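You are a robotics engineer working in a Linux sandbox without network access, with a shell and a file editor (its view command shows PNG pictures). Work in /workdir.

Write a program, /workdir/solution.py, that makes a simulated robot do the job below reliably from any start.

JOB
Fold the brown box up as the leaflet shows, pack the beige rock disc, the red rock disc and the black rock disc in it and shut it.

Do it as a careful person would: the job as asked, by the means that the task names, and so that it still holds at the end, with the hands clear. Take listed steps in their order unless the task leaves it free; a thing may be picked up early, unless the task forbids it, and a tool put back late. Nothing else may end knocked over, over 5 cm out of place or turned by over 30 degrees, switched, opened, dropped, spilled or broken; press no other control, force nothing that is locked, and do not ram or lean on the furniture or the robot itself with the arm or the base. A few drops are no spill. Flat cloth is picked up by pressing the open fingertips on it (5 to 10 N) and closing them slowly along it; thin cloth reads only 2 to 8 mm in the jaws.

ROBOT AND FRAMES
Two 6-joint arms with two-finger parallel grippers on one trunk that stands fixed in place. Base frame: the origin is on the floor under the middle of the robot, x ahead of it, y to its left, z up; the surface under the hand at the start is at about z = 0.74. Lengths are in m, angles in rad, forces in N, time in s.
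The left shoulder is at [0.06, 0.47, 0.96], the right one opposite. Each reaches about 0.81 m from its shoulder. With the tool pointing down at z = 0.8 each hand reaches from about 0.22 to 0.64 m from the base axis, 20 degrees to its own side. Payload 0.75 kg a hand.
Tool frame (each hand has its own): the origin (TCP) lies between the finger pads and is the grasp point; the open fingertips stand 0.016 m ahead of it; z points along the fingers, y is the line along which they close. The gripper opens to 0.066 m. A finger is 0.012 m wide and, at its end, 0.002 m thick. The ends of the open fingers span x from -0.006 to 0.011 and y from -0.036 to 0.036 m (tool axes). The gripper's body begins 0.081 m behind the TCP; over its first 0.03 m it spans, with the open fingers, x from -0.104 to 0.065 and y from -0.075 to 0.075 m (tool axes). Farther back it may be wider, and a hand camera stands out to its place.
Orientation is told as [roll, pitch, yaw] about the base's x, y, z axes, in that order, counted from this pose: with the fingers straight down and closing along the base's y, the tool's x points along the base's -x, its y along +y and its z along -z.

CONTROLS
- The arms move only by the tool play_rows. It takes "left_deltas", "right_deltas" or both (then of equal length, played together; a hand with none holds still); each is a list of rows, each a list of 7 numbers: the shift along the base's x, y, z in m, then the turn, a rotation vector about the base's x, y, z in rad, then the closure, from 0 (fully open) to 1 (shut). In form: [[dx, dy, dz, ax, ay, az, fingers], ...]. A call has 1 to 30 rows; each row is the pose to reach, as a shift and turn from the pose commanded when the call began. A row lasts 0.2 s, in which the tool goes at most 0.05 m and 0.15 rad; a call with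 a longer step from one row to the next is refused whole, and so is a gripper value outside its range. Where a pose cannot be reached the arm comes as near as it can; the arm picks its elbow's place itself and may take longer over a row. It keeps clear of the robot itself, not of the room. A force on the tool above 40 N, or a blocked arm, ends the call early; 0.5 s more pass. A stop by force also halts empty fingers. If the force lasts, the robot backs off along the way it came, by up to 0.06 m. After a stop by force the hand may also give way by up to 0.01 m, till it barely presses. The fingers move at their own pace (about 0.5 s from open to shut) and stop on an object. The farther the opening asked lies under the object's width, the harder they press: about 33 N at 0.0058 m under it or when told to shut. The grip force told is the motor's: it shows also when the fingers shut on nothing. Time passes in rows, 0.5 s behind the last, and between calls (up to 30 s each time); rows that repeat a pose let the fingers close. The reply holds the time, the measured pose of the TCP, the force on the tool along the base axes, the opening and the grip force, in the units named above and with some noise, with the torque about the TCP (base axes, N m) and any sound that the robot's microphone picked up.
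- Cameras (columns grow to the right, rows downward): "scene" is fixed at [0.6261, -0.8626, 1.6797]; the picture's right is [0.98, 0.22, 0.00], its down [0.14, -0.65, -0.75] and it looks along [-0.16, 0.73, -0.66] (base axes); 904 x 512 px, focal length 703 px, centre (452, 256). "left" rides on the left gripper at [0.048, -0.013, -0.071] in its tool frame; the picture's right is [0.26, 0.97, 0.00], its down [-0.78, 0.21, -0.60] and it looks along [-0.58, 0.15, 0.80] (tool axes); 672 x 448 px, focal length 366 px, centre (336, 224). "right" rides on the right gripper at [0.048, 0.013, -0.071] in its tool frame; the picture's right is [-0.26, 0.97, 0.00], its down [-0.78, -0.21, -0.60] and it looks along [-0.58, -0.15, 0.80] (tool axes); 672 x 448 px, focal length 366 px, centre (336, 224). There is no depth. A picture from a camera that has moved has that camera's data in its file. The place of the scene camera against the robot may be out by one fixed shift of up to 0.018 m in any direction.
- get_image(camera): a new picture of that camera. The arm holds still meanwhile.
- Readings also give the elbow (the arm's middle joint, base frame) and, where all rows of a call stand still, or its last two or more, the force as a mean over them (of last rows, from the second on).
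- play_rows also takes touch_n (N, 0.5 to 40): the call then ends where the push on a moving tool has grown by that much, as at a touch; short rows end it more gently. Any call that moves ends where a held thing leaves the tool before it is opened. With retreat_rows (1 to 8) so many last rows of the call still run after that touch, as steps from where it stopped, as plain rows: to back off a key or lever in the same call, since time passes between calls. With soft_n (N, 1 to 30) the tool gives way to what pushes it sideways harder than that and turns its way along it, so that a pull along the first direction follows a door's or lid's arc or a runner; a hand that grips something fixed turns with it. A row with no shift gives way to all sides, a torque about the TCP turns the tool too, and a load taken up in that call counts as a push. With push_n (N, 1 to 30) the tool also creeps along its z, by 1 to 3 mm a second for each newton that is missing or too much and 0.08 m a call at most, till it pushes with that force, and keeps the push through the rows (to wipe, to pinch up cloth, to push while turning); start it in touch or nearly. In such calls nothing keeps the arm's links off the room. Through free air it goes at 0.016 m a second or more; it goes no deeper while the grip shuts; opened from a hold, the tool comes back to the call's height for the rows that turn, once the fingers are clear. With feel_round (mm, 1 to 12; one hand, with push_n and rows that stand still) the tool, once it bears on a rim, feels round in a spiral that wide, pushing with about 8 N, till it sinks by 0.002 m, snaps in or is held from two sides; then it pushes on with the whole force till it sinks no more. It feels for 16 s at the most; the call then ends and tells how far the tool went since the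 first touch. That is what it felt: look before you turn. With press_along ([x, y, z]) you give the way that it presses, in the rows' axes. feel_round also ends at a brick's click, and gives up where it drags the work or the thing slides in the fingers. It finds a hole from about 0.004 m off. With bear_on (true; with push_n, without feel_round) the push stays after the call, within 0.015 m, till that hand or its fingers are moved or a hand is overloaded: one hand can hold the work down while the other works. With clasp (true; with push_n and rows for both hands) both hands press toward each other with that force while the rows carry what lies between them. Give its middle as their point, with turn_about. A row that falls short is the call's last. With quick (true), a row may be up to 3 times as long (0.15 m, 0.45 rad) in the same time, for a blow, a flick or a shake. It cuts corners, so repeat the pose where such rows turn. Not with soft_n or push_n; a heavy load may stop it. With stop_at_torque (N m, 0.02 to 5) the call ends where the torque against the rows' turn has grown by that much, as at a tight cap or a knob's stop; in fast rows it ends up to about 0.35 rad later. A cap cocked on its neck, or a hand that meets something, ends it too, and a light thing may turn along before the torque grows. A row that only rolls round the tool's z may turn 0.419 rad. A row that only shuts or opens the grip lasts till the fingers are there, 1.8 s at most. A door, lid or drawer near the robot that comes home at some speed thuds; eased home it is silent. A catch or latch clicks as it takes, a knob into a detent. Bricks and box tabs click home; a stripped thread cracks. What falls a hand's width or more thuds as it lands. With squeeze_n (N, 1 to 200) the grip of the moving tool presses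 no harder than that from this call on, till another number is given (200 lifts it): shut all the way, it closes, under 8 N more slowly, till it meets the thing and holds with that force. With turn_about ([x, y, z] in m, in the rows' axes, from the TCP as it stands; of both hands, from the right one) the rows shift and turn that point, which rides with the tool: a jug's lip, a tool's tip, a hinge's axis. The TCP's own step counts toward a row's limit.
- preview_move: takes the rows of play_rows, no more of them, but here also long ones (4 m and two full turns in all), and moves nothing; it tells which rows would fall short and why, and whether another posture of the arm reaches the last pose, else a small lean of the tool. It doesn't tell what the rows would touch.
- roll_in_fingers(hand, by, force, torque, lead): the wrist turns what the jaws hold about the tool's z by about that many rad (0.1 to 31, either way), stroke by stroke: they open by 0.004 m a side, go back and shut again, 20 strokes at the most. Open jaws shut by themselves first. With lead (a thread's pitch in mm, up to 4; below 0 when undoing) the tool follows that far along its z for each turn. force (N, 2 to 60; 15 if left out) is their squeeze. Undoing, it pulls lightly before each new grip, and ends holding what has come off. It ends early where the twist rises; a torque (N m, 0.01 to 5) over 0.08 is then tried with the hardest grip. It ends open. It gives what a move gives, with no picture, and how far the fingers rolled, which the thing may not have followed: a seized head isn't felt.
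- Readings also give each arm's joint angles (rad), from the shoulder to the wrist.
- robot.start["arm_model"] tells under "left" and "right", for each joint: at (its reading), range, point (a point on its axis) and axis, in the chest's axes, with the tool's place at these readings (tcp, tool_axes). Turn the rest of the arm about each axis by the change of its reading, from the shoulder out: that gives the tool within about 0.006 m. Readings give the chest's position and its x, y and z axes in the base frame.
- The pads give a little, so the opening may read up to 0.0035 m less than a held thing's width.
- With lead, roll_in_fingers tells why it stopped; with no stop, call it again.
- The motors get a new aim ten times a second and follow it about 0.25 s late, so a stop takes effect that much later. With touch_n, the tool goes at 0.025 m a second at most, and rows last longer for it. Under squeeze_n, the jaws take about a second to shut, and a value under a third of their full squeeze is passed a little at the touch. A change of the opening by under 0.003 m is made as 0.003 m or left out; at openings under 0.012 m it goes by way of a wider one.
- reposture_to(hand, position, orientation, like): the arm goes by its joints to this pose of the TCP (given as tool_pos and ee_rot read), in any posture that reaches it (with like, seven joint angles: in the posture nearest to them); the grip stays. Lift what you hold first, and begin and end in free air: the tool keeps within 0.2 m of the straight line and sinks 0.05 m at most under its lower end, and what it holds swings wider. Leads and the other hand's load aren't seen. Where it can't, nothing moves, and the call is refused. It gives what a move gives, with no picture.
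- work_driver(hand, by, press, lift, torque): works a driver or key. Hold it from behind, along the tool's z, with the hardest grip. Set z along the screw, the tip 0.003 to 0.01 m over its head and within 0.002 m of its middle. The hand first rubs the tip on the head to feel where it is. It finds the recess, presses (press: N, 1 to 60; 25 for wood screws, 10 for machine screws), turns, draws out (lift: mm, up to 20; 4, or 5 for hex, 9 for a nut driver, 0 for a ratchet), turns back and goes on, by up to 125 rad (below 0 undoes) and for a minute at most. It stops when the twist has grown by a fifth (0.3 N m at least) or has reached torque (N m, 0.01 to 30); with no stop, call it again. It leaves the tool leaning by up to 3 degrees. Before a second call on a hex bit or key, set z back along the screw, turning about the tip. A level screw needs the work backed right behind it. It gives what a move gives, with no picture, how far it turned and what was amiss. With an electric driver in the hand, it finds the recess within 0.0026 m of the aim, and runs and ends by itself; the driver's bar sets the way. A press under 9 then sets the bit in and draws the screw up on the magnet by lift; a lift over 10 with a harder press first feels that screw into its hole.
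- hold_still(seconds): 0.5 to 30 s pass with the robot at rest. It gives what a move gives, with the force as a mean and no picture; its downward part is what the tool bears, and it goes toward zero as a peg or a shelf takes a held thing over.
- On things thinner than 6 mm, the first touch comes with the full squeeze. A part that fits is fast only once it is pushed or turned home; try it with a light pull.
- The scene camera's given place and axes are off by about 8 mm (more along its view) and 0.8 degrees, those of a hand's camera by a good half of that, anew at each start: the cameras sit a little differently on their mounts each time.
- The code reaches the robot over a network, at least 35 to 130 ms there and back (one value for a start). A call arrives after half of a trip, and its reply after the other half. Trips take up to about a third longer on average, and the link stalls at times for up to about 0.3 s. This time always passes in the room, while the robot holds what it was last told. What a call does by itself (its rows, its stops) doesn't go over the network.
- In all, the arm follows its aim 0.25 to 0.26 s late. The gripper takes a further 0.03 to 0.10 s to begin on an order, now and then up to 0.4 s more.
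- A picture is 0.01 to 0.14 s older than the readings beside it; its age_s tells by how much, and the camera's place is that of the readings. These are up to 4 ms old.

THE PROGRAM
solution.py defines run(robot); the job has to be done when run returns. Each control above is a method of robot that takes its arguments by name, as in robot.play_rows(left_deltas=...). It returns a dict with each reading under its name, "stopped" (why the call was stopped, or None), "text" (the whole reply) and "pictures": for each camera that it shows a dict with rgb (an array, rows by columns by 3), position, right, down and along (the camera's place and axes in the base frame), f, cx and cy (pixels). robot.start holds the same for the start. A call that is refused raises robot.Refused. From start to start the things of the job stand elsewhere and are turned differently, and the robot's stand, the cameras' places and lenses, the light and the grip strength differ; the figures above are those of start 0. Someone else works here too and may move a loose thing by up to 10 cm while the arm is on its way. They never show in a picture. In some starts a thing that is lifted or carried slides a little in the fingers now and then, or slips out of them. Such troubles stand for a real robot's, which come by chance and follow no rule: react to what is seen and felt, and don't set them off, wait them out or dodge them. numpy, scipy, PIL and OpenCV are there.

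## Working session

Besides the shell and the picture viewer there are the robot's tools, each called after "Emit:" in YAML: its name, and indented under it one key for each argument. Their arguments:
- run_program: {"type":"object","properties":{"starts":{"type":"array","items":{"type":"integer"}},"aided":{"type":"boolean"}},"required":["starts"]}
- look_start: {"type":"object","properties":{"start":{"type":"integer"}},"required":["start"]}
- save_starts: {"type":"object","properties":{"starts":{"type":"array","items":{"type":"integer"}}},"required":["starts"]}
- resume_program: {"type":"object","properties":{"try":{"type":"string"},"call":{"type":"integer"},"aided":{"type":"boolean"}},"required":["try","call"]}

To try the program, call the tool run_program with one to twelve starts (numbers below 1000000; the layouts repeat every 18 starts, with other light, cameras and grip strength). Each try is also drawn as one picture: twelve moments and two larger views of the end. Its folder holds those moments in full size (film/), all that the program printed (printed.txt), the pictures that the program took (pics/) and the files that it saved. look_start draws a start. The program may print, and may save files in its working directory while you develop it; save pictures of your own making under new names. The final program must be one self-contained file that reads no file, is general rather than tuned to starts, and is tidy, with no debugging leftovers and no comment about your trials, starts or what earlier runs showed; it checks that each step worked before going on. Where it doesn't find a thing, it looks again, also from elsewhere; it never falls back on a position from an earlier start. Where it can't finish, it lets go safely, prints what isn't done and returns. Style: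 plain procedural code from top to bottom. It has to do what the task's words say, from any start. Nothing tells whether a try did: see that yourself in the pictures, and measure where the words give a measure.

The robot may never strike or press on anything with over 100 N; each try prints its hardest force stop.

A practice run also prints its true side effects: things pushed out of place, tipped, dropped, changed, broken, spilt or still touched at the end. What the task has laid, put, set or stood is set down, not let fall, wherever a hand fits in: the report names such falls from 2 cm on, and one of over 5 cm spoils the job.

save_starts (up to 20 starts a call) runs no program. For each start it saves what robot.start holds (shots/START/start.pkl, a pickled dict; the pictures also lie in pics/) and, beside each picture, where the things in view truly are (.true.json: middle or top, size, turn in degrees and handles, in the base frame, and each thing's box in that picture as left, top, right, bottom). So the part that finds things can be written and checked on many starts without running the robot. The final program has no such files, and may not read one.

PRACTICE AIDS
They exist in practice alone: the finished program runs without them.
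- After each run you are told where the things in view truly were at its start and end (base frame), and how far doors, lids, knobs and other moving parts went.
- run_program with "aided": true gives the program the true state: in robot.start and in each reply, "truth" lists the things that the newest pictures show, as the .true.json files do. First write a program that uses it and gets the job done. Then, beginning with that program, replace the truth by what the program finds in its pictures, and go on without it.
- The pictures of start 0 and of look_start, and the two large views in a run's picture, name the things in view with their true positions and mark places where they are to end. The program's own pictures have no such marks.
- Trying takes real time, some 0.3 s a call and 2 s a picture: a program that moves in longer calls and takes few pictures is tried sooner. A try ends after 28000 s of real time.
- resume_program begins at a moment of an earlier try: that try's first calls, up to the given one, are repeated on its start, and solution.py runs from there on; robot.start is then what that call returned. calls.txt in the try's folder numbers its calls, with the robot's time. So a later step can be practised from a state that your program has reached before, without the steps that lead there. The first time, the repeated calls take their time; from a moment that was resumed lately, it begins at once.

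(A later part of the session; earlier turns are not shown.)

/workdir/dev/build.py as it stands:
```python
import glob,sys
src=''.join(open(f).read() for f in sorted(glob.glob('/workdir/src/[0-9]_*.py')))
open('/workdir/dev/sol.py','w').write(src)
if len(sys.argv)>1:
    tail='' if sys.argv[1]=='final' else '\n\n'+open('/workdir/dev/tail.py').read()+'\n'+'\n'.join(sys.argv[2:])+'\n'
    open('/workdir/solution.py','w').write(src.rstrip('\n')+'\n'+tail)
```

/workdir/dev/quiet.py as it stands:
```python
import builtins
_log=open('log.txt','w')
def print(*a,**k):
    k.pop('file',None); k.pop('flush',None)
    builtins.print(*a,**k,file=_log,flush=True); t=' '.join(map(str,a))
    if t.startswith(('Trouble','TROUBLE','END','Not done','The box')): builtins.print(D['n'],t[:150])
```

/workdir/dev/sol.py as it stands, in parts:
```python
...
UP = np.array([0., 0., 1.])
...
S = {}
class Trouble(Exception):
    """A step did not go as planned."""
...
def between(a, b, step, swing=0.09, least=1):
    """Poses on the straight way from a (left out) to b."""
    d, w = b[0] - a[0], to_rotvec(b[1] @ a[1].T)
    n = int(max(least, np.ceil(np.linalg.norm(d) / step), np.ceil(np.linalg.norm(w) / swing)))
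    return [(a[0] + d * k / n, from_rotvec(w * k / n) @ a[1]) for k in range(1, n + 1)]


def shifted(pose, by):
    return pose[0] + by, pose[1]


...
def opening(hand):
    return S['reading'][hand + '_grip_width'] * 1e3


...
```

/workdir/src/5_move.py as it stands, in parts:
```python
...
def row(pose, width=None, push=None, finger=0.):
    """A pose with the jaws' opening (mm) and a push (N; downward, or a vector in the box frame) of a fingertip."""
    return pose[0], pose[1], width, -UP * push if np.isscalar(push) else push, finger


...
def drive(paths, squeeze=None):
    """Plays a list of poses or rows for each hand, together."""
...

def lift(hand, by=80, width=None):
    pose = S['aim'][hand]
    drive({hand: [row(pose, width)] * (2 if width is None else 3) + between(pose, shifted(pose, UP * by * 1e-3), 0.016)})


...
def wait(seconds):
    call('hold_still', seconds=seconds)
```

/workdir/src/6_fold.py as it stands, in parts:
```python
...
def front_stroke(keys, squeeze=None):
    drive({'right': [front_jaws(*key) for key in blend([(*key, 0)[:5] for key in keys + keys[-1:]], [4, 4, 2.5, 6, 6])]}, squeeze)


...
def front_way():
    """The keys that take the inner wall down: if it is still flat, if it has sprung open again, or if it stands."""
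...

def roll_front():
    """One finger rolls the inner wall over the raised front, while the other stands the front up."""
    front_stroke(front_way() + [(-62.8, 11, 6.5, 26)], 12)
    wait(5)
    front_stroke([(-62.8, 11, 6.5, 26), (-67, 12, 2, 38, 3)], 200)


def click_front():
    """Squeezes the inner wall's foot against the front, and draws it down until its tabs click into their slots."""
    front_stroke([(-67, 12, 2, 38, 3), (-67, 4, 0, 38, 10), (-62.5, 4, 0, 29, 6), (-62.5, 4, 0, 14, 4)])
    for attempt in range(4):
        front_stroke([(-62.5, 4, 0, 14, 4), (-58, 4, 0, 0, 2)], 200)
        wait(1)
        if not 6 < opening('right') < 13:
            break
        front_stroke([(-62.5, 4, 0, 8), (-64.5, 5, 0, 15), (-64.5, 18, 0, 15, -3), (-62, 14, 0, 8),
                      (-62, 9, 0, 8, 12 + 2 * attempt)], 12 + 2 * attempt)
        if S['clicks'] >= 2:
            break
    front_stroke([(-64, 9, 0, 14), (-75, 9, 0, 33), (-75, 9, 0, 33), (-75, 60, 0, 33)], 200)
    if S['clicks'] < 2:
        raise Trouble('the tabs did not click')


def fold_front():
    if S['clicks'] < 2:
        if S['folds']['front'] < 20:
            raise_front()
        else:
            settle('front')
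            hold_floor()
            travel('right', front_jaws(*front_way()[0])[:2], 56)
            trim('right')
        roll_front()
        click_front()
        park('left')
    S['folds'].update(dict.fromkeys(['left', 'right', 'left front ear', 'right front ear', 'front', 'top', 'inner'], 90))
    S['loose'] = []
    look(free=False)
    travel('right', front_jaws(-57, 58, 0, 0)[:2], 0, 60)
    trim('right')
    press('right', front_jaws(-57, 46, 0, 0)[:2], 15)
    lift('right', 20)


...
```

Emit:
resume_program:
  try: "120_start118"
  call: 279
  aided: true

```text
start 118: the program ran to its end; ended at 655 s after 39 calls; force stops 0; side effects: disc box is still touched; picture: runs/126_start118/film.png
truly, at the start (base frame, m): brown box middle [0.32, 0.101, 0.741], turned -53.0 degrees; rock disc middle [0.485, -0.111, 0.753], turned -156.0 degrees; brown box inside top [0.321, 0.102, 0.743], turned -53.0 degrees; rock disc middle [0.535, -0.174, 0.753], turned -141.0 degrees; rock disc middle [0.585, -0.236, 0.753], turned -126.0 degrees; brown box back wall middle [0.386, 0.151, 0.741], turned to -0.0 degrees (shut 90.0, open 0.0); disc tray middle [0.535, -0.174, 0.744], turned -141.0 degrees; brown box front wall middle [0.253, 0.051, 0.741], turned to -0.0 degrees (shut 90.0, open 0.0); brown box left side middle [0.249, 0.196, 0.741], turned to 0.0 degrees (shut 90.0, open 0.0); brown box left back ear middle [0.315, 0.245, 0.741], turned to 0.0 degrees (shut 90.0, open 0.0); brown box wall top middle [0.233, 0.037, 0.741], turned to -0.0 degrees (shut 90.0, open 0.0); brown box right side middle [0.391, 0.007, 0.741], turned to 0.0 degrees (shut 90.0, open 0.0); brown box right front ear middle [0.322, -0.044, 0.741],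 turned to -0.0 degrees (shut 90.0, open 0.0); brown box lid middle [0.448, 0.198, 0.741], turned to -0.0 degrees (shut 90.0, open 0.0); brown box right back ear middle [0.456, 0.057, 0.741], turned to 0.0 degrees (shut 90.0, open 0.0); brown box left front ear middle [0.18, 0.145, 0.741], turned to -0.0 degrees (shut 90.0, open 0.0)
truly, at the end (base frame, m): brown box middle [0.327, 0.057, 0.741], turned -27.0 degrees; rock disc middle [0.485, -0.111, 0.753], turned -156.0 degrees; brown box inside top [0.327, 0.059, 0.743], turned -27.0 degrees; rock disc middle [0.535, -0.174, 0.753], turned -141.0 degrees; rock disc middle [0.585, -0.236, 0.753], turned -126.0 degrees; brown box wall top middle [0.3, 0.005, 0.785], turned to 80.7 degrees (shut 90.0, open 0.0); brown box back wall middle [0.364, 0.132, 0.741], turned to 0.0 degrees (shut 90.0, open 0.0); brown box inner wall middle [0.302, 0.008, 0.764], turned to 98.2 degrees (shut 90.0, open 0.0); brown box front wall middle [0.299, 0.002, 0.763], turned to 89.4 degrees (shut 90.0, open 0.0); brown box right front ear middle [0.362, -0.026, 0.762], turned to 89.6 degrees (shut 90.0, open 0.0); brown box right back ear middle [0.418, 0.079, 0.762], turned to 84.0 degrees (shut 90.0, open 0.0); brown box left side middle [0.241, 0.101, 0.763], turned to 91.0 degrees (shut 90.0, open 0.0); brown box right side middle [0.412, 0.014, 0.763], turned to 91.6 degrees (shut 90.0, open 0.0); brown box left front ear middle [0.239, 0.036, 0.763], turned to 89.6 degrees (shut 90.0, open 0.0); brown box lid middle [0.399, 0.201, 0.742], turned to 0.2 degrees (shut 90.0, open 0.0); brown box right lid wing middle [0.497, 0.155, 0.742], turned to 0.0 degrees (shut 90.0, open 0.0)
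truly, parts that move: brown box back wall turns from 90 (shut) to 0 (open) degrees: -0 at the start, -0 to 0.8 on the way, 0 at the end; brown box front wall turns from 90 (shut) to 0 (open) degrees: -0 at the start, -0 to 89.9 on the way, 89.4 at the end; brown box left side turns from 90 (shut) to 0 (open) degrees: 0 at the start, 0 to 92.1 on the way, 91 at the end; brown box left back ear turns from 90 (shut) to 0 (open) degrees: 0 at the start, 0 to 84.7 on the way, 84.7 at the end; brown box wall top turns from 90 (shut) to 0 (open) degrees: -0 at the start, -0 to 80.8 on the way, 80.7 at the end; brown box right side turns from 90 (shut) to 0 (open) degrees: 0 at the start, 0 to 91.7 on the way, 91.6 at the end; brown box right front ear turns from 90 (shut) to 0 (open) degrees: -0 at the start, -0 to 89.6 on the way, 89.6 at the end; brown box lid turns from 90 (shut) to 0 (open) degrees: -0 at the start, -0 to 0.8 on the way, 0.2 at the end
280 t=583 carry([0.325, 0.06, -26.002],)
      grip left 2.0 [ 1.7 -0.4  1.5]
    287 look moved [-1.2 -5.3 -0.8] err [-2.2 -3.3 -0.2] left 91, left back ear 85, left front ear 89, inner 64(+6), top 56(-6), front 51, right front ear 88, right back ear 84, right 92 cpu 0.4
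288 t=596 hold('left', (-10, 24), [(-80, 25)], 34, 14)
      >> 296 play_rows stopped in row 6 (right hand): the held thing left the tool; the commanded pose is now the measured one []
      . 297 (-62.8, 11, 6.5, 26) ff 1.6 right [ 23.5 -37.5  15.4] [ 23.5 -62.3  12.5] w 24.9 F [ 0.3 -6.8  5.1] err [ 1.5 -0.1  1.5]
          [87.2, 71.9, 83.3] 242.4 [2.6 3.1 0.2]
      >> 299 play_rows stopped in row 4 (right hand): the held thing left the tool; the commanded pose is now the measured one []
      . 300 (-62.8, 9, 2, 18) ff 2.5 right [ 23.6 -44.8   9.9] [ 23.6 -61.9   9.3] w 17.1 F [-1.4 -8.5  4.6] err [1.6 0.3 0.3]
          [88.6, 77.3, 90.8] 256.7 [2.6 3.1 0.2]
      . 302 (-62.5, 7, 0, 11) ff 11.8 right [ 23.2 -47.5   9.8] [ 23.2 -61.1   9.6] w 13.6 F [-2.5 -7.5  5.5] err [1.3 2.5 2.6]
          [89.1, 72.4, 99.7] 261.2 [2.6 3.1 0.2]
      . 305 (-62.5, 4, 0, 14, 4) ff 6.3 right [ 23.1 -46.2   3.8] [ 23.1 -61.6   3.7] w 15.4 F [-1.8 -6.3  6.7] err [ 1.1  1.6 -0.3]
          [88.9, 73.6, 97.4] 259.9 [2.6 3.1 0.2]
      . 307 (-58, 4, 0, 0, 2) ff 25.5 right [ 23.4 -53.1   4. ] [ 23.4 -61.5   4. ] w 8.4 F [ 0.7  2.  -1.9] err [1.4 0.6 0. ]
          [89.9, 71.9, 108.4] 270.2 [2.8 3.1 0.2]
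      . 310 (-62, 9, 0, 8, 12) ff 8.7 right [ 22.1 -51.9   5.3] [ 22.  -62.    5.2] w 10.1 F [ 0.   3.3 14.3] err [ 0.   0.9 -3.8]
          [89.8, 69.7, 108.5] 268.0 [2.8 2.7 0.2]
      . 312 (-58, 4, 0, 0, 2) ff 23.4 right [ 22.2 -53.1   3.8] [ 22.2 -61.5   3.8] w 8.4 F [ 1.1  6.5 -1.6] err [ 0.2  0.7 -0.2]
          [89.9, 71.9, 108.3] 270.1 [2.8 2.5 0.2]
      >> 315 play_rows None ['heard: click, click']
      . 315 (-62, 9, 0, 8, 14) ff 12.9 right [ 21.9 -52.9   5.6] [ 21.9 -62.2   5.5] w 9.3 F [-1.2 -2.5 17.9] err [-0.1  0.4 -3.5]
          [89.6, 80.8, 99.7] 270.1 [2.8 2.5 0.2]
      . 317 (-75, 60, 0, 33) ff 0.0 right [ 22.1 -42.4  56.4] [ 22.2 -75.2  56.5] w 32.8 F [ 0.8  7.1 -3.4] err [ 0.1 -0.3 -3.5]
          [89.4, 80.7, 98.2] 268.3 [3.  2.5 0.1]
END calls 318 t 655.4
```

```bash
cd /workdir; grep -n -B6 -A10 "40 N" runs/120_start121/log.txt | cut -c1-260; cat runs/120_start121/calls.txt | sed -n '1,3p'
```

```text
71-291 t=593 raise_lid()
72-      grip left 2.0 [ 0.1  0.4 -0.8]
73-    311 look moved [ 1.9 -2.   1.3] err [-5.  -1.2  0.2] left wing 68, back 43, left back ear 86, lid 28 cpu 1.9
74-311 t=643 tuck_wing('left', 168)
75-      >> 313 play_rows stopped in row 20 (left hand): the held thing left the tool; the commanded pose is now the measured one []
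76-    316 look moved [ 2.5 -0.3 -1.9] err [-5.2 -1.5  0. ] left wing 91, lid 30, back 40, inner 86(+4) cpu 0.7
77:      >> 317 play_rows stopped in row 2 (right hand): the force on the tool passed its limit at 40 N (the readings are from after the stop); the commanded pose is now the measured one []
78:Trouble while folding the back wall: stopped in row 2 (right hand): the force on the tool passed its limit at 40 N (the readings are from after the stop); the commanded pose is now the measured one
79-317 t=659 withdraw()
80-327 t=674 overlook('left', [0.367, 0.133, 0.74], np.float64(0.35440119575457774))
81-    330 look moved [0.1 1.4 0.1] err [-5.4 -0.8 -0.2]  cpu 2.5
82-330 t=678 fold_back()
83-    332 look moved [-0. -0.  0.] err [-5.4 -0.8 -0.2]  cpu 0.5
84-332 t=678 fold_lid()
85-333 t=678 carry([0.315, 0.095, -26.002],)
86-      grip left 2.0 [-0.1  0.4 -1. ]
87-    340 look moved [-0.2 -1.8  0.1] err [-4.7 -0.5 -0.3] right front ear 90 cpu 0.4
88-342 t=700 hold('right', (30, 4), [(112, 31)], 64, 20)
1 1.0 s play_rows
2 1.7 s reposture_to
3 4.3 s play_rows
```

```bash
cd /workdir; python3 - <<'EOF'
import re
p='src/6_fold.py'; s=open(p).read()
a=s.index('def roll_front():'); b=s.index('def fold_front():')
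s=s[:a]+'''def roll_front():
    """One finger rolls the inner wall over the raised front, while the other stands the front up."""
    front_stroke(front_way() + [(-62.8, 11, 6.5, 26)], 12)
    if S['folds']['top'] + S['folds']['inner'] < 45:
        wait(5)
        front_stroke([(-62.8, 11, 6.5, 26), (-67, 12, 2, 38, 3)], 200)
        front_stroke([(-67, 12, 2, 38, 3), (-67, 4, 0, 38, 10), (-62.5, 4, 0, 29, 6), (-62.5, 4, 0, 14, 4)])
    else:
        front_stroke([(-62.8, 11, 6.5, 26), (-62.8, 9, 2, 18)])
        front_stroke([(-62.8, 9, 2, 18), (-62.5, 7, 0, 11), (-62.5, 7, 0, 11), (-62.5, 4, 0, 14, 4)], 200)


def click_front():
    """Squeezes the inner wall's foot against the front, and draws it down until its tabs click into their slots."""
    for force in (13, 15, 17, 19):
        front_stroke([(-62.5, 4, 0, 14, 4), (-58, 4, 0, 0, 2)], 200)
        wait(1)
        if not 6 < opening('right') < 13:
            break
        front_stroke([(-62.5, 4, 0, 8), (-64.5, 5, 0, 15), (-64.5, 18, 0, 15, -3), (-62, 14, 0, 8), (-62, 9, 0, 8, force)], force)
        if S['clicks'] >= 2:
            break
    front_stroke([(-64, 9, 0, 14), (-80, 9, 0, 60), (-80, 9, 0, 60), (-80, 60, 0, 60)], 200)
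    if S['clicks'] < 2:
        raise Trouble('the tabs did not click')


'''+s[b:]
open(p,'w').write(s)
p='src/5_move.py'; s=open(p).read()
s=s.replace('''    drive({hand: [row(pose, width)] * (2 if width is None else 3) + between(pose, shifted(pose, UP * by * 1e-3), 0.016)})''',
'''    drive({hand: [pose] * 2 + [row(pose, width)] * (0 if width is None else 3) + between(pose, shifted(pose, UP * by * 1e-3), 0.016)})''')
s=s.replace('''def lift(hand, by=80, width=None):
''','''def lift(hand, by=80, width=None):
    """Stops pushing, opens the jaws if a width is given, and goes up."""
''')
open(p,'w').write(s)
EOF
cd dev; python3 build.py; timeout 550 python3 dry4.py 4 12 2>&1 | tail -30; cd ..; python3 dev/build.py dev "$(cat dev/quiet.py)"
```

```text
4 sim 667 calls 237
12 sim 665 calls 237
('left', 'bite_side/stand_side/fold_sides') 4 worst (12, array([ 45.,   5., 257.,   5.,  45.])) body 45
('right', 'hold/pin_blank/stand_side') 2 worst (12, array([ 28.,  10., 450.,  10.,  28.])) body 28
('left', 'crease_side/fold_sides') 4 worst (4, array([45.,  7., 41.,  7., 45.])) body 45
('left', 'hold/hold_floor/raise_front') 2 worst (4, array([ 9.,  9., 58.,  9.,  9.])) body 9
('right', 'hold/fold_lid') 2 worst (4, array([ 4.,  4., 45.,  4.,  4.])) body 4
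```

Emit:
run_program:
  starts: [202,210,204,214,215]
  aided: true

```text
start 202: the program ran to its end; ended at 938 s after 463 calls; force stops 0; side effects: none; picture: runs/127_start202/film.png
truly, at the start (base frame, m): brown box middle [0.318, 0.087, 0.741], turned -33.0 degrees; rock disc middle [0.495, -0.156, 0.753], turned -60.0 degrees; brown box inside top [0.319, 0.089, 0.743], turned -33.0 degrees; rock disc middle [0.552, -0.099, 0.753], turned -45.0 degrees; rock disc middle [0.608, -0.043, 0.753], turned -30.0 degrees; brown box back wall middle [0.364, 0.157, 0.741], turned to -0.0 degrees (shut 90.0, open 0.0); brown box lid middle [0.407, 0.222, 0.741], turned to -0.0 degrees (shut 90.0, open 0.0); brown box left back ear middle [0.265, 0.221, 0.741], turned to 0.0 degrees (shut 90.0, open 0.0); brown box left lid wing middle [0.319, 0.284, 0.741], turned to 0.0 degrees (shut 90.0, open 0.0); brown box right back ear middle [0.462, 0.091, 0.741], turned to 0.0 degrees (shut 90.0, open 0.0); brown box right lid wing middle [0.498, 0.165, 0.741], turned to 0.0 degrees (shut 90.0, open 0.0); brown box lid flap middle [0.448, 0.283, 0.741], turned to 0.0 degrees (shut 90.0, open 0.0); brown box left side middle [0.219, 0.153, 0.741], turned to 0.0 degrees (shut 90.0, open 0.0); brown box right side middle [0.417, 0.022, 0.741], turned to 0.0 degrees (shut 90.0, open 0.0); brown box front wall middle [0.272, 0.018, 0.741], turned to -0.0 degrees (shut 90.0, open 0.0); brown box wall top middle [0.258, -0.003, 0.741], turned to -0.0 degrees (shut 90.0, open 0.0)
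truly, at the end (base frame, m): brown box middle [0.315, 0.101, 0.741], turned -25.0 degrees; brown box inside top [0.316, 0.102, 0.743], turned -25.0 degrees; brown box back wall middle [0.342, 0.158, 0.763], turned to 87.3 degrees (shut 90.0, open 0.0); brown box left lid wing middle [0.234, 0.144, 0.766], turned to 90.3 degrees (shut 90.0, open 0.0); brown box lid middle [0.318, 0.107, 0.781], turned to 95.7 degrees (shut 90.0, open 0.0); brown box left side middle [0.228, 0.141, 0.763], turned to 90.7 degrees (shut 90.0, open 0.0); disc box leaflet middle [0.65, 0.429, 0.873], turned -40.0 degrees; brown box wall top middle [0.291, 0.048, 0.785], turned to 90.5 degrees (shut 90.0, open 0.0); brown box left front ear middle [0.228, 0.077, 0.763], turned to 89.6 degrees (shut 90.0, open 0.0); brown box right lid wing middle [0.401, 0.067, 0.766], turned to 89.2 degrees (shut 90.0, open 0.0); brown box lid flap middle [0.294, 0.055, 0.761], turned to 83.7 degrees (shut 90.0, open 0.0); brown box right side middle [0.403, 0.06, 0.763], turned to 89.8 degrees (shut 90.0, open 0.0); brown box inner wall middle [0.292, 0.051, 0.763], turned to 88.5 degrees (shut 90.0, open 0.0); brown box front wall middle [0.289, 0.045, 0.763], turned to 89.3 degrees (shut 90.0, open 0.0)
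truly, parts that move: brown box back wall turns from 90 (shut) to 0 (open) degrees: -0 at the start, -0.3 to 87.8 on the way, 87.3 at the end; brown box lid turns from 90 (shut) to 0 (open) degrees: -0 at the start, -0 to 95.7 on the way, 95.7 at the end; brown box left back ear turns from 90 (shut) to 0 (open) degrees: 0 at the start, -55.8 to 152.3 on the way, 89.4 at the end; brown box left lid wing turns from 90 (shut) to 0 (open) degrees: 0 at the start, -1.5 to 130.5 on the way, 90.3 at the end; brown box right back ear turns from 90 (shut) to 0 (open) degrees: 0 at the start, -54.9 to 154.1 on the way, 89.3 at the end; brown box right lid wing turns from 90 (shut) to 0 (open) degrees: 0 at the start, 0 to 117.5 on the way, 89.2 at the end; brown box lid flap turns from 90 (shut) to 0 (open) degrees: 0 at the start, -13.8 to 104 on the way, 83.7 at the end; brown box left side turns from 90 (shut) to 0 (open) degrees: 0 at the start, 0 to 155.5 on the way, 90.7 at the end
463 The box is folded, packed and shut.
463 END calls 463 t 938.4

start 210: the program ran to its end; ended at 946 s after 460 calls; force stops 0; side effects: none; picture: runs/127_start210/film.png
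truly, at the start (base frame, m): brown box middle [0.314, 0.094, 0.741], turned -55.0 degrees; rock disc middle [0.495, -0.156, 0.753], turned -60.0 degrees; brown box inside top [0.315, 0.095, 0.743], turned -55.0 degrees; rock disc middle [0.552, -0.099, 0.753], turned -45.0 degrees; rock disc middle [0.608, -0.043, 0.753], turned -30.0 degrees; brown box back wall middle [0.382, 0.142, 0.741], turned to -0.0 degrees (shut 90.0, open 0.0); brown box left back ear middle [0.313, 0.238, 0.741], turned to 0.0 degrees (shut 90.0, open 0.0); brown box left side middle [0.245, 0.19, 0.741], turned to 0.0 degrees (shut 90.0, open 0.0); brown box lid middle [0.445, 0.188, 0.741], turned to -0.0 degrees (shut 90.0, open 0.0); brown box front wall middle [0.246, 0.046, 0.741], turned to -0.0 degrees (shut 90.0, open 0.0); brown box left lid wing middle [0.385, 0.277, 0.741], turned to 0.0 degrees (shut 90.0, open 0.0); brown box left front ear middle [0.176, 0.141, 0.741], turned to -0.0 degrees (shut 90.0, open 0.0); brown box right back ear middle [0.45, 0.046, 0.741], turned to 0.0 degrees (shut 90.0, open 0.0); brown box wall top middle [0.226, 0.031, 0.741], turned to -0.0 degrees (shut 90.0, open 0.0); brown box right side middle [0.383, -0.002, 0.741], turned to 0.0 degrees (shut 90.0, open 0.0); brown box inner wall middle [0.206, 0.017, 0.741], turned to 0.0 degrees (shut 90.0, open 0.0)
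truly, at the end (base frame, m): brown box middle [0.342, 0.067, 0.741], turned -23.0 degrees; brown box inside top [0.342, 0.068, 0.743], turned -23.0 degrees; brown box back wall middle [0.366, 0.124, 0.763], turned to 87.2 degrees (shut 90.0, open 0.0); brown box left lid wing middle [0.259, 0.107, 0.766], turned to 90.3 degrees (shut 90.0, open 0.0); brown box left side middle [0.253, 0.105, 0.763], turned to 90.4 degrees (shut 90.0, open 0.0); brown box lid middle [0.344, 0.073, 0.782], turned to 95.6 degrees (shut 90.0, open 0.0); disc box leaflet middle [0.701, 0.346, 0.873], turned -46.0 degrees
truly, parts that move: brown box back wall turns from 90 (shut) to 0 (open) degrees: -0 at the start, -0.6 to 90.4 on the way, 87.2 at the end; brown box left back ear turns from 90 (shut) to 0 (open) degrees: 0 at the start, -35.3 to 152.8 on the way, 89.4 at the end; brown box left side turns from 90 (shut) to 0 (open) degrees: 0 at the start, 0 to 150 on the way, 90.4 at the end; brown box lid turns from 90 (shut) to 0 (open) degrees: -0 at the start, -0 to 95.6 on the way, 95.6 at the end; brown box front wall turns from 90 (shut) to 0 (open) degrees: -0 at the start, -2.3 to 90.9 on the way, 89.3 at the end; brown box left lid wing turns from 90 (shut) to 0 (open) degrees: 0 at the start, -1.4 to 130.3 on the way, 90.3 at the end; brown box left front ear turns from 90 (shut) to 0 (open) degrees: -0 at the start, -34.7 to 149.4 on the way, 89.5 at the end; brown box right back ear turns from 90 (shut) to 0 (open) degrees: 0 at the start, -37.3 to 153.4 on the way, 89.3 at the end
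460 The box is folded, packed and shut.
460 END calls 460 t 945.9

start 204: the program ran to its end; ended at 1191 s after 569 calls; force stops 0; side effects: none; picture: runs/127_start204/film.png
truly, at the start (base frame, m): brown box middle [0.382, 0.221, 0.741], turned -46.0 degrees; rock disc middle [0.558, 0.023, 0.753], turned -174.0 degrees; brown box inside top [0.383, 0.222, 0.743], turned -46.0 degrees; rock disc middle [0.587, -0.052, 0.753], turned -159.0 degrees; rock disc middle [0.616, -0.126, 0.753], turned -144.0 degrees; brown box back wall middle [0.442, 0.278, 0.741], turned to -0.0 degrees (shut 90.0, open 0.0); brown box lid middle [0.498, 0.332, 0.741], turned to -0.0 degrees (shut 90.0, open 0.0); brown box left back ear middle [0.36, 0.363, 0.741], turned to 0.0 degrees (shut 90.0, open 0.0); brown box left lid wing middle [0.425, 0.412, 0.741], turned to 0.0 degrees (shut 90.0, open 0.0); brown box right back ear middle [0.523, 0.193, 0.741], turned to 0.0 degrees (shut 90.0, open 0.0); brown box left side middle [0.3, 0.306, 0.741], turned to 0.0 degrees (shut 90.0, open 0.0); brown box right lid wing middle [0.575, 0.256, 0.741], turned to 0.0 degrees (shut 90.0, open 0.0); brown box lid flap middle [0.551, 0.383, 0.741], turned to 0.0 degrees (shut 90.0, open 0.0); brown box right side middle [0.464, 0.135, 0.741], turned to 0.0 degrees (shut 90.0, open 0.0); brown box right front ear middle [0.402, 0.076, 0.741], turned to -0.0 degrees (shut 90.0, open 0.0); brown box front wall middle [0.322, 0.163, 0.741], turned to -0.0 degrees (shut 90.0, open 0.0)
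truly, at the end (base frame, m): brown box inside top [0.322, 0.116, 0.743], turned -23.0 degrees; brown box back wall middle [0.346, 0.172, 0.763], turned to 87.3 degrees (shut 90.0, open 0.0); brown box left lid wing middle [0.238, 0.156, 0.766], turned to 89.1 degrees (shut 90.0, open 0.0); brown box lid middle [0.324, 0.121, 0.781], turned to 95.7 degrees (shut 90.0, open 0.0); brown box left side middle [0.233, 0.153, 0.763], turned to 91.5 degrees (shut 90.0, open 0.0); brown box wall top middle [0.298, 0.061, 0.785], turned to 89.3 degrees (shut 90.0, open 0.0); brown box right lid wing middle [0.408, 0.083, 0.766], turned to 89.4 degrees (shut 90.0, open 0.0); brown box lid flap middle [0.301, 0.069, 0.761], turned to 83.8 degrees (shut 90.0, open 0.0); brown box inner wall middle [0.299, 0.064, 0.763], turned to 89.8 degrees (shut 90.0, open 0.0); brown box right side middle [0.409, 0.076, 0.763], turned to 89.8 degrees (shut 90.0, open 0.0); brown box front wall middle [0.296, 0.058, 0.763], turned to 89.3 degrees (shut 90.0, open 0.0)
truly, parts that move: brown box back wall turns from 90 (shut) to 0 (open) degrees: -0 at the start, -0.4 to 87.8 on the way, 87.3 at the end; brown box lid turns from 90 (shut) to 0 (open) degrees: -0 at the start, -0 to 95.7 on the way, 95.7 at the end; brown box left back ear turns from 90 (shut) to 0 (open) degrees: 0 at the start, -59.1 to 153.2 on the way, 89.4 at the end; brown box left lid wing turns from 90 (shut) to 0 (open) degrees: 0 at the start, -0.6 to 131.3 on the way, 89.1 at the end; brown box right back ear turns from 90 (shut) to 0 (open) degrees: 0 at the start, -43.7 to 153.6 on the way, 89.3 at the end; brown box left side turns from 90 (shut) to 0 (open) degrees: 0 at the start, 0 to 156.5 on the way,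 91.5 at the end; brown box right lid wing turns from 90 (shut) to 0 (open) degrees: 0 at the start, -0.2 to 117.2 on the way, 89.4 at the end; brown box lid flap turns from 90 (shut) to 0 (open) degrees: 0 at the start, -16.3 to 108.7 on the way, 83.8 at the end
404 Trouble while packing the discs: the beige disc cannot be packed
433 Trouble while packing the discs: the beige disc cannot be packed
462 Trouble while packing the discs: the beige disc cannot be packed
491 Trouble while packing the discs: the beige disc cannot be packed
569 The box is folded, packed and shut.
569 END calls 569 t 1190.9

start 214: the program ran to its end; ended at 889 s after 438 calls; force stops 0; side effects: none; picture: runs/127_start214/film.png
truly, at the start (base frame, m): brown box middle [0.324, 0.105, 0.741], turned -54.0 degrees; rock disc middle [0.413, -0.121, 0.753], turned -152.0 degrees; brown box inside top [0.325, 0.106, 0.743], turned -54.0 degrees; rock disc middle [0.467, -0.179, 0.753], turned -137.0 degrees; rock disc middle [0.521, -0.238, 0.753], turned -122.0 degrees; brown box right side middle [0.393, 0.009, 0.741], turned to 0.0 degrees (shut 90.0, open 0.0); brown box front wall middle [0.257, 0.056, 0.741], turned to -0.0 degrees (shut 90.0, open 0.0); disc tray middle [0.467, -0.179, 0.744], turned -137.0 degrees; brown box back wall middle [0.391, 0.154, 0.741], turned to -0.0 degrees (shut 90.0, open 0.0); brown box wall top middle [0.236, 0.041, 0.741], turned to -0.0 degrees (shut 90.0, open 0.0); brown box right front ear middle [0.324, -0.041, 0.741], turned to -0.0 degrees (shut 90.0, open 0.0); brown box right back ear middle [0.46, 0.058, 0.741], turned to 0.0 degrees (shut 90.0, open 0.0); brown box inner wall middle [0.217, 0.027, 0.741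], turned to 0.0 degrees (shut 90.0, open 0.0); brown box left side middle [0.255, 0.201, 0.741], turned to 0.0 degrees (shut 90.0, open 0.0); brown box lid middle [0.455, 0.199, 0.741], turned to -0.0 degrees (shut 90.0, open 0.0); brown box left front ear middle [0.186, 0.15, 0.741], turned to -0.0 degrees (shut 90.0, open 0.0)
truly, at the end (base frame, m): brown box inside top [0.323, 0.066, 0.743], turned -24.0 degrees; brown box back wall middle [0.348, 0.121, 0.763], turned to 87.2 degrees (shut 90.0, open 0.0); disc tray middle [0.467, -0.179, 0.744], turned -137.0 degrees; brown box left lid wing middle [0.24, 0.106, 0.766], turned to 89.1 degrees (shut 90.0, open 0.0); brown box left side middle [0.234, 0.103, 0.763], turned to 91.6 degrees (shut 90.0, open 0.0); brown box lid middle [0.325, 0.071, 0.782], turned to 95.5 degrees (shut 90.0, open 0.0)
truly, parts that move: brown box right side turns from 90 (shut) to 0 (open) degrees: 0 at the start, 0 to 153.7 on the way, 89.7 at the end; brown box front wall turns from 90 (shut) to 0 (open) degrees: -0 at the start, -6.5 to 91 on the way, 89.3 at the end; brown box back wall turns from 90 (shut) to 0 (open) degrees: -0 at the start, -0.4 to 88.5 on the way, 87.2 at the end; brown box wall top turns from 90 (shut) to 0 (open) degrees: -0 at the start, -2.3 to 98.5 on the way, 91.5 at the end; brown box right front ear turns from 90 (shut) to 0 (open) degrees: -0 at the start, -47.2 to 145.3 on the way, 89.6 at the end; brown box right back ear turns from 90 (shut) to 0 (open) degrees: 0 at the start, -47.6 to 151.7 on the way, 89.3 at the end; brown box inner wall turns from 90 (shut) to 0 (open) degrees: 0 at the start, -1.6 to 109.5 on the way, 87.5 at the end; brown box left side turns from 90 (shut) to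 0 (open) degrees: 0 at the start, 0 to 156.5 on the way, 91.6 at the end
438 The box is folded, packed and shut.
438 END calls 438 t 889.4

start 215: the program ran to its end; ended at 938 s after 458 calls; force stops 0; side effects: none; picture: runs/127_start215/film.png
truly, at the start (base frame, m): brown box middle [0.323, 0.096, 0.741], turned -53.0 degrees; rock disc middle [0.495, -0.156, 0.753], turned -60.0 degrees; brown box inside top [0.325, 0.097, 0.743], turned -53.0 degrees; rock disc middle [0.552, -0.099, 0.753], turned -45.0 degrees; rock disc middle [0.608, -0.043, 0.753], turned -30.0 degrees; brown box back wall middle [0.39, 0.147, 0.741], turned to -0.0 degrees (shut 90.0, open 0.0); brown box front wall middle [0.257, 0.046, 0.741], turned to -0.0 degrees (shut 90.0, open 0.0); brown box left side middle [0.252, 0.19, 0.741], turned to 0.0 degrees (shut 90.0, open 0.0); brown box right side middle [0.395, 0.002, 0.741], turned to 0.0 degrees (shut 90.0, open 0.0); brown box wall top middle [0.237, 0.031, 0.741], turned to -0.0 degrees (shut 90.0, open 0.0); brown box left back ear middle [0.318, 0.24, 0.741], turned to 0.0 degrees (shut 90.0, open 0.0); brown box right back ear middle [0.461, 0.053, 0.741], turned to 0.0 degrees (shut 90.0, open 0.0); brown box lid middle [0.452, 0.194, 0.741], turned to -0.0 degrees (shut 90.0, open 0.0); brown box inner wall middle [0.218, 0.016, 0.741], turned to 0.0 degrees (shut 90.0, open 0.0); brown box left front ear middle [0.184, 0.138, 0.741], turned to -0.0 degrees (shut 90.0, open 0.0); brown box right front ear middle [0.327, -0.049, 0.741], turned to -0.0 degrees (shut 90.0, open 0.0)
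truly, at the end (base frame, m): brown box inside top [0.316, 0.099, 0.743], turned -26.0 degrees; brown box back wall middle [0.342, 0.154, 0.763], turned to 87.2 degrees (shut 90.0, open 0.0); brown box left lid wing middle [0.234, 0.142, 0.766], turned to 88.7 degrees (shut 90.0, open 0.0); brown box lid middle [0.318, 0.104, 0.782], turned to 95.1 degrees (shut 90.0, open 0.0); brown box left side middle [0.229, 0.139, 0.763], turned to 91.6 degrees (shut 90.0, open 0.0); brown box wall top middle [0.289, 0.045, 0.785], turned to 90.2 degrees (shut 90.0, open 0.0); brown box right lid wing middle [0.4, 0.061, 0.766], turned to 88.0 degrees (shut 90.0, open 0.0); brown box lid flap middle [0.293, 0.052, 0.763], turned to 84.3 degrees (shut 90.0, open 0.0); brown box right side middle [0.402, 0.055, 0.763], turned to 89.8 degrees (shut 90.0, open 0.0); brown box inner wall middle [0.291, 0.048, 0.763], turned to 88.9 degrees (shut 90.0, open 0.0); disc box leaflet middle [0.713, 0.37, 0.873], turned -35.0 degrees; brown box front wall middle [0.288, 0.042, 0.763], turned to 89.3 degrees (shut 90.0, open 0.0)
truly, parts that move: brown box back wall turns from 90 (shut) to 0 (open) degrees: -0 at the start, -0.5 to 89.8 on the way, 87.2 at the end; brown box front wall turns from 90 (shut) to 0 (open) degrees: -0 at the start, -2.3 to 90.7 on the way, 89.3 at the end; brown box left side turns from 90 (shut) to 0 (open) degrees: 0 at the start, 0 to 156.8 on the way, 91.6 at the end; brown box right side turns from 90 (shut) to 0 (open) degrees: 0 at the start, 0 to 155.6 on the way, 89.8 at the end; brown box wall top turns from 90 (shut) to 0 (open) degrees: -0 at the start, -0.2 to 98.1 on the way, 90.2 at the end; brown box left back ear turns from 90 (shut) to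 0 (open) degrees: 0 at the start, -59.8 to 166.8 on the way, 89.4 at the end; brown box right back ear turns from 90 (shut) to 0 (open) degrees: 0 at the start, -53.6 to 151.8 on the way, 89.3 at the end; brown box lid turns from 90 (shut) to 0 (open) degrees: -0 at the start, -0 to 95.1 on the way, 95.1 at the end
458 The box is folded, packed and shut.
458 END calls 458 t 938.0
```

```bash
cd /workdir; grep -n "pack\|spot\|grip right\|Trouble" runs/127_start204/log.txt | cut -c1-220 | sed -n '1,130p'
```

```text
71:      grip right 8.6 [-1.6  0.5  0.5]
93:380 t=807 pack()
94:      spot beige scene (array([564.,  19., 744.]), array([253.5,  17.7,   4. ]), array([ 6., -4.]))
95:      spot red scene (array([593., -55., 744.]), array([311. , -37.1,   4. ]), array([ 6., -3.]))
96:      spot black scene (array([ 622. , -131.4,  744. ]), array([369.6, -94.1,   4. ]), array([ 6. , -5.4]))
97:381 t=807 pack_disc('beige',)
98:      spot beige right None
99:      spot beige scene (array([564.5,  18.8, 744. ]), array([254. ,  17.7,   4. ]), array([ 6.5, -4.2]))
100:      spot red scene (array([593., -55., 744.]), array([311. , -37.1,   4. ]), array([ 6., -3.]))
101:      spot black scene (array([ 622., -131.,  744.]), array([369.4, -93.7,   4. ]), array([ 6., -5.]))
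102:385 t=815 pack_disc('beige',)
103:      spot beige right None
104:      spot beige scene (array([564.5,  18.8, 744. ]), array([254. ,  17.7,   4. ]), array([ 6.5, -4.2]))
105:      spot red scene (array([593., -55., 744.]), array([311. , -37.1,   4. ]), array([ 6., -3.]))
106:      spot black scene (array([ 622. , -131.4,  744. ]), array([369.6, -94.1,   4. ]), array([ 6. , -5.4]))
107:389 t=825 pack_disc('beige',)
108:      spot beige right None
109:      spot beige scene (array([564.7,  18.8, 744. ]), array([254.2,  17.8,   4. ]), array([ 6.7, -4.2]))
110:      spot red scene (array([593., -55., 744.]), array([311. , -37.1,   4. ]), array([ 6., -3.]))
111:      spot black scene (array([ 622., -131.,  744.]), array([369.4, -93.7,   4. ]), array([ 6., -5.]))
112:393 t=834 pack_disc('beige',)
113:      spot beige right None
114:      spot beige scene (array([564.3,  19.3, 744. ]), array([253.6,  18.1,   4. ]), array([ 6.3, -3.7]))
115:      spot red scene (array([593., -55., 744.]), array([311. , -37.1,   4. ]), array([ 6., -3.]))
116:      spot black scene (array([ 622. , -131.4,  744. ]), array([369.6, -94.1,   4. ]), array([ 6. , -5.4]))
117:397 t=844 pack_disc('beige',)
118:      spot beige right None
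119:      spot beige scene (array([564.8,  19. , 744. ]), array([254.1,  18.1,   4. ]), array([ 6.8, -4. ]))
120:      spot red scene (array([593., -55., 744.]), array([311. , -37.1,   4. ]), array([ 6., -3.]))
121:      spot black scene (array([ 622. , -131.4,  744. ]), array([369.6, -94.1,   4. ]), array([ 6. , -5.4]))
122:401 t=853 pack_disc('beige',)
123:      spot beige right None
124:Trouble while packing the discs: the beige disc cannot be packed
127:409 t=866 pack()
128:      spot beige scene (array([564.7,  18.8, 744. ]), array([254.1,  18. ,   4. ]), array([ 6.7, -4.2]))
129:      spot red scene (array([593., -55., 744.]), array([310.9, -36.9,   4. ]), array([ 6., -3.]))
130:      spot black scene (array([ 622. , -131.4,  744. ]), array([369.5, -94. ,   4. ]), array([ 6. , -5.4]))
131:410 t=866 pack_disc('beige',)
132:      spot beige right None
133:      spot beige scene (array([564.3,  18.3, 744. ]), array([254. ,  17.4,   4. ]), array([ 6.3, -4.7]))
134:      spot red scene (array([593., -55., 744.]), array([310.9, -36.9,   4. ]), array([ 6., -3.]))
135:      spot black scene (array([ 622. , -130.6,  744. ]), array([369.2, -93.2,   4. ]), array([ 6. , -4.6]))
136:414 t=876 pack_disc('beige',)
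137:      spot beige right None
138:      spot beige scene (array([565. ,  18.4, 744. ]), array([254.5,  17.8,   4. ]), array([ 7. , -4.6]))
139:      spot red scene (array([593., -55., 744.]), array([310.9, -36.9,   4. ]), array([ 6., -3.]))
140:      spot black scene (array([ 622., -131.,  744.]), array([369.3, -93.6,   4. ]), array([ 6., -5.]))
141:418 t=886 pack_disc('beige',)
142:      spot beige right None
143:      spot beige scene (array([564.7,  18.8, 744. ]), array([254.1,  18. ,   4. ]), array([ 6.7, -4.2]))
144:      spot red scene (array([593., -55., 744.]), array([310.9, -36.9,   4. ]), array([ 6., -3.]))
145:      spot black scene (array([ 622. , -131.4,  744. ]), array([369.5, -94. ,   4. ]), array([ 6. , -5.4]))
146:422 t=895 pack_disc('beige',)
147:      spot beige right None
148:      spot beige scene (array([565. ,  18.4, 744. ]), array([254.5,  17.8,   4. ]), array([ 7. , -4.6]))
149:      spot red scene (array([593., -55., 744.]), array([310.9, -36.9,   4. ]), array([ 6., -3.]))
150:      spot black scene (array([ 622. , -131.4,  744. ]), array([369.5, -94. ,   4. ]), array([ 6. , -5.4]))
151:426 t=905 pack_disc('beige',)
152:      spot beige right None
153:      spot beige scene (array([565. ,  18.4, 744. ]), array([254.5,  17.8,   4. ]), array([ 7. , -4.6]))
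154:      spot red scene (array([593., -55., 744.]), array([310.9, -36.9,   4. ]), array([ 6., -3.]))
155:      spot black scene (array([ 622. , -131.4,  744. ]), array([369.5, -94. ,   4. ]), array([ 6. , -5.4]))
156:430 t=914 pack_disc('beige',)
157:      spot beige right None
158:Trouble while packing the discs: the beige disc cannot be packed
161:438 t=927 pack()
162:      spot beige scene (array([564.3,  19.3, 744. ]), array([253.5,  18.3,   4. ]), array([ 6.3, -3.7]))
163:      spot red scene (array([593., -55., 744.]), array([310.9, -36.9,   4. ]), array([ 6., -3.]))
164:      spot black scene (array([ 622. , -131.4,  744. ]), array([369.5, -93.9,   4. ]), array([ 6. , -5.4]))
165:439 t=927 pack_disc('beige',)
166:      spot beige right None
167:      spot beige scene (array([564.5,  18.8, 744. ]), array([253.9,  17.9,   4. ]), array([ 6.5, -4.2]))
168:      spot red scene (array([593., -55., 744.]), array([310.9, -36.9,   4. ]), array([ 6., -3.]))
169:      spot black scene (array([ 622. , -131.4,  744. ]), array([369.5, -93.9,   4. ]), array([ 6. , -5.4]))
170:443 t=938 pack_disc('beige',)
171:      spot beige right None
172:      spot beige scene (array([564.8,  19. , 744. ]), array([254. ,  18.3,   4. ]), array([ 6.8, -4. ]))
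173:      spot red scene (array([593., -55., 744.]), array([310.9, -36.9,   4. ]), array([ 6., -3.]))
174:      spot black scene (array([ 622. , -131.4,  744. ]), array([369.5, -93.9,   4. ]), array([ 6. , -5.4]))
175:447 t=947 pack_disc('beige',)
176:      spot beige right None
177:      spot beige scene (array([564.8,  19. , 744. ]), array([254. ,  18.3,   4. ]), array([ 6.8, -4. ]))
178:      spot red scene (array([593., -55., 744.]), array([310.9, -36.9,   4. ]), array([ 6., -3.]))
179:      spot black scene (array([ 622. , -131.4,  744. ]), array([369.5, -93.9,   4. ]), array([ 6. , -5.4]))
180:451 t=957 pack_disc('beige',)
181:      spot beige right None
182:      spot beige scene (array([564.7,  18.8, 744. ]), array([254.1,  18. ,   4. ]), array([ 6.7, -4.2]))
183:      spot red scene (array([593., -55., 744.]), array([310.9, -36.9,   4. ]), array([ 6., -3.]))
184:      spot black scene (array([ 622. , -131.4,  744. ]), array([369.5, -93.9,   4. ]), array([ 6. , -5.4]))
185:455 t=966 pack_disc('beige',)
186:      spot beige right None
187:      spot beige scene (array([564.8,  19. , 744. ]), array([254. ,  18.3,   4. ]), array([ 6.8, -4. ]))
188:      spot red scene (array([593., -55., 744.]), array([310.9, -36.9,   4. ]), array([ 6., -3.]))
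189:      spot black scene (array([ 622. , -131.4,  744. ]), array([369.5, -93.9,   4. ]), array([ 6. , -5.4]))
190:459 t=976 pack_disc('beige',)
191:      spot beige right None
192:Trouble while packing the discs: the beige disc cannot be packed
195:467 t=989 pack()
196:      spot beige scene (array([564.5,  19. , 744. ]), array([253.9,  18.2,   4. ]), array([ 6.5, -4. ]))
197:      spot red scene (array([593., -55., 744.]), array([311. , -36.9,   4. ]), array([ 6., -3.]))
198:      spot black scene (array([ 622. , -131.4,  744. ]), array([369.5, -93.9,   4. ]), array([ 6. , -5.4]))
199:468 t=989 pack_disc('beige',)
200:      spot beige right None
201:      spot beige scene (array([564.3,  19.3, 744. ]), array([253.5,  18.3,   4. ]), array([ 6.3, -3.7]))
202:      spot red scene (array([593., -55., 744.]), array([311. , -36.9,   4. ]), array([ 6., -3.]))
203:      spot black scene (array([ 622. , -131.4,  744. ]), array([369.5, -93.9,   4. ]), array([ 6. , -5.4]))
204:472 t=999 pack_disc('beige',)
205:      spot beige right None
206:      spot beige scene (array([564.7,  18.8, 744. ]), array([254.1,  18.1,   4. ]), array([ 6.7, -4.2]))
207:      spot red scene (array([593., -55., 744.]), array([311. , -36.9,   4. ]), array([ 6., -3.]))
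208:      spot black scene (array([ 622. , -131.4,  744. ]), array([369.5, -93.9,   4. ]), array([ 6. , -5.4]))
209:476 t=1008 pack_disc('beige',)
210:      spot beige right None
211:      spot beige scene (array([564.7,  18.8, 744. ]), array([254.1,  18.1,   4. ]), array([ 6.7, -4.2]))
212:      spot red scene (array([593., -55., 744.]), array([311. , -36.9,   4. ]), array([ 6., -3.]))
213:      spot black scene (array([ 622. , -131.4,  744. ]), array([369.5, -93.9,   4. ]), array([ 6. , -5.4]))
214:480 t=1018 pack_disc('beige',)
215:      spot beige right None
216:      spot beige scene (array([565. ,  18.4, 744. ]), array([254.5,  17.9,   4. ]), array([ 7. , -4.6]))
217:      spot red scene (array([593., -55., 744.]), array([311. , -36.9,   4. ]), array([ 6., -3.]))
218:      spot black scene (array([ 622., -131.,  744.]), array([369.4, -93.5,   4. ]), array([ 6., -5.]))
219:484 t=1027 pack_disc('beige',)
220:      spot beige right None
221:      spot beige scene (array([564.5,  18.8, 744. ]), array([253.9,  17.9,   4. ]), array([ 6.5, -4.2]))
222:      spot red scene (array([593., -55., 744.]), array([311. , -36.9,   4. ]), array([ 6., -3.]))
223:      spot black scene (array([ 622. , -131.4,  744. ]), array([369.5, -93.9,   4. ]), array([ 6. , -5.4]))
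224:488 t=1037 pack_disc('beige',)
225:      spot beige right None
226:Trouble while packing the discs: the beige disc cannot be packed
229:496 t=1050 pack()
```

```bash
cd /workdir; for s in 202 210 204 214 215; do echo == $s; grep -n "click\|>>" runs/127_start$s/log.txt | grep -v "left the tool" | cut -c1-200; done; ls runs/127_start204 runs/127_start204/pics | head -30; cat dev/lk.py
```

```text
== 202
66:283 t=587 click_front()
67:      >> 289 play_rows None ['heard: click, click']
== 210
70:301 t=634 click_front()
71:      >> 304 play_rows None ['heard: click, click']
== 204
65:273 t=590 click_front()
66:      >> 279 play_rows None ['heard: click, click']
== 214
62:269 t=568 click_front()
63:      >> 281 play_rows None ['heard: click, click']
== 215
67:275 t=585 click_front()
68:      >> 284 play_rows None ['heard: click, click']
runs/127_start204:
calls.txt
film
film.png
log.txt
looks.pkl
pics
printed.txt
solution.py
states.pkl

runs/127_start204/pics:
000_left.json
000_left.png
000_right.json
000_right.png
000_scene.json
000_scene.png
008_scene.json
008_scene.png
010_left.json
010_left.png
013_left.json
013_left.png
015_left.json
015_left.png
018_left.json
018_left.png
020_left.json
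020_left.png
import sys,pickle,time,copy; sys.path.insert(0,'/workdir/dev')
import sol; from sol import *
np.set_printoptions(precision=1,suppress=True,linewidth=220)
import glob
def load(run):
    return pickle.load(open(glob.glob('/workdir/runs/%s*/looks.pkl'%run)[0],'rb'))
def restore(L):
    S.clear(); S.update(copy.deepcopy(L['state']))
def pics_of(L):
    return [prepared(dict(s,rgb=cv2.imdecode(s['png'],1)),s['name']) for s in L['shots']]
def overlay(pic,place,folds,color=(255,255,0),im=None,k=1):
    im=cv2.resize(pic['rgb'],None,fx=k,fy=k,interpolation=cv2.INTER_CUBIC) if im is None else im
    fr=folded(folds); cam=camera(pic)
    P=project(pic,cam,from_box(carried(EDGES[:,0],EDGES[:,1:4],fr),place))
    for p in P:
        if np.abs(p).max()<3000: cv2.circle(im,tuple(np.round((p+0.5)*k-0.5).astype(int).tolist()),0 if k<2 else 1,color,-1)
    return im
def crop(pic,im,place,k=1,size=(330,260)):
    if pic['name']!='scene': return cv2.resize(im,(int(size[1]*k*1.5),size[1]*k),interpolation=cv2.INTER_AREA)
    c=project(pic,camera(pic),from_box([0,45,20],place))*k; w,h=size[0]*k,size[1]*k
    return cv2.getRectSubPix(im,(w,h),(round(c[0])+0.5,round(c[1])+0.5))
def sheet(rows,name):
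    W=max(sum(i.shape[1] for i in r) for r in rows)
    cv2.imwrite('/workdir/'+name,np.vstack([np.pad(np.hstack(r),((0,0),(0,W-sum(i.shape[1] for i in r)),(0,0))) for r in rows])[...,::-1])
if __name__=='__main__':
    Ls=load(sys.argv[1]); ns=[int(a) for a in sys.argv[2:]]; tiles=[]
    for L in Ls:
        if L['by']=='calibrate' or L['n'] not in ns: continue
        restore(L); folds={**S['folds'],**L['folds']}; place=S['place'] if L['place'] is None else L['place']
        for pic in pics_of(L):
            t=crop(pic,pic['rgb'].copy(),place); cv2.putText(t,str(L['n']),(3,15),0,0.5,(255,255,0)); tiles.append(t)
    sheet([tiles[i:i+4] for i in range(0,len(tiles),4)],'v.png')
```

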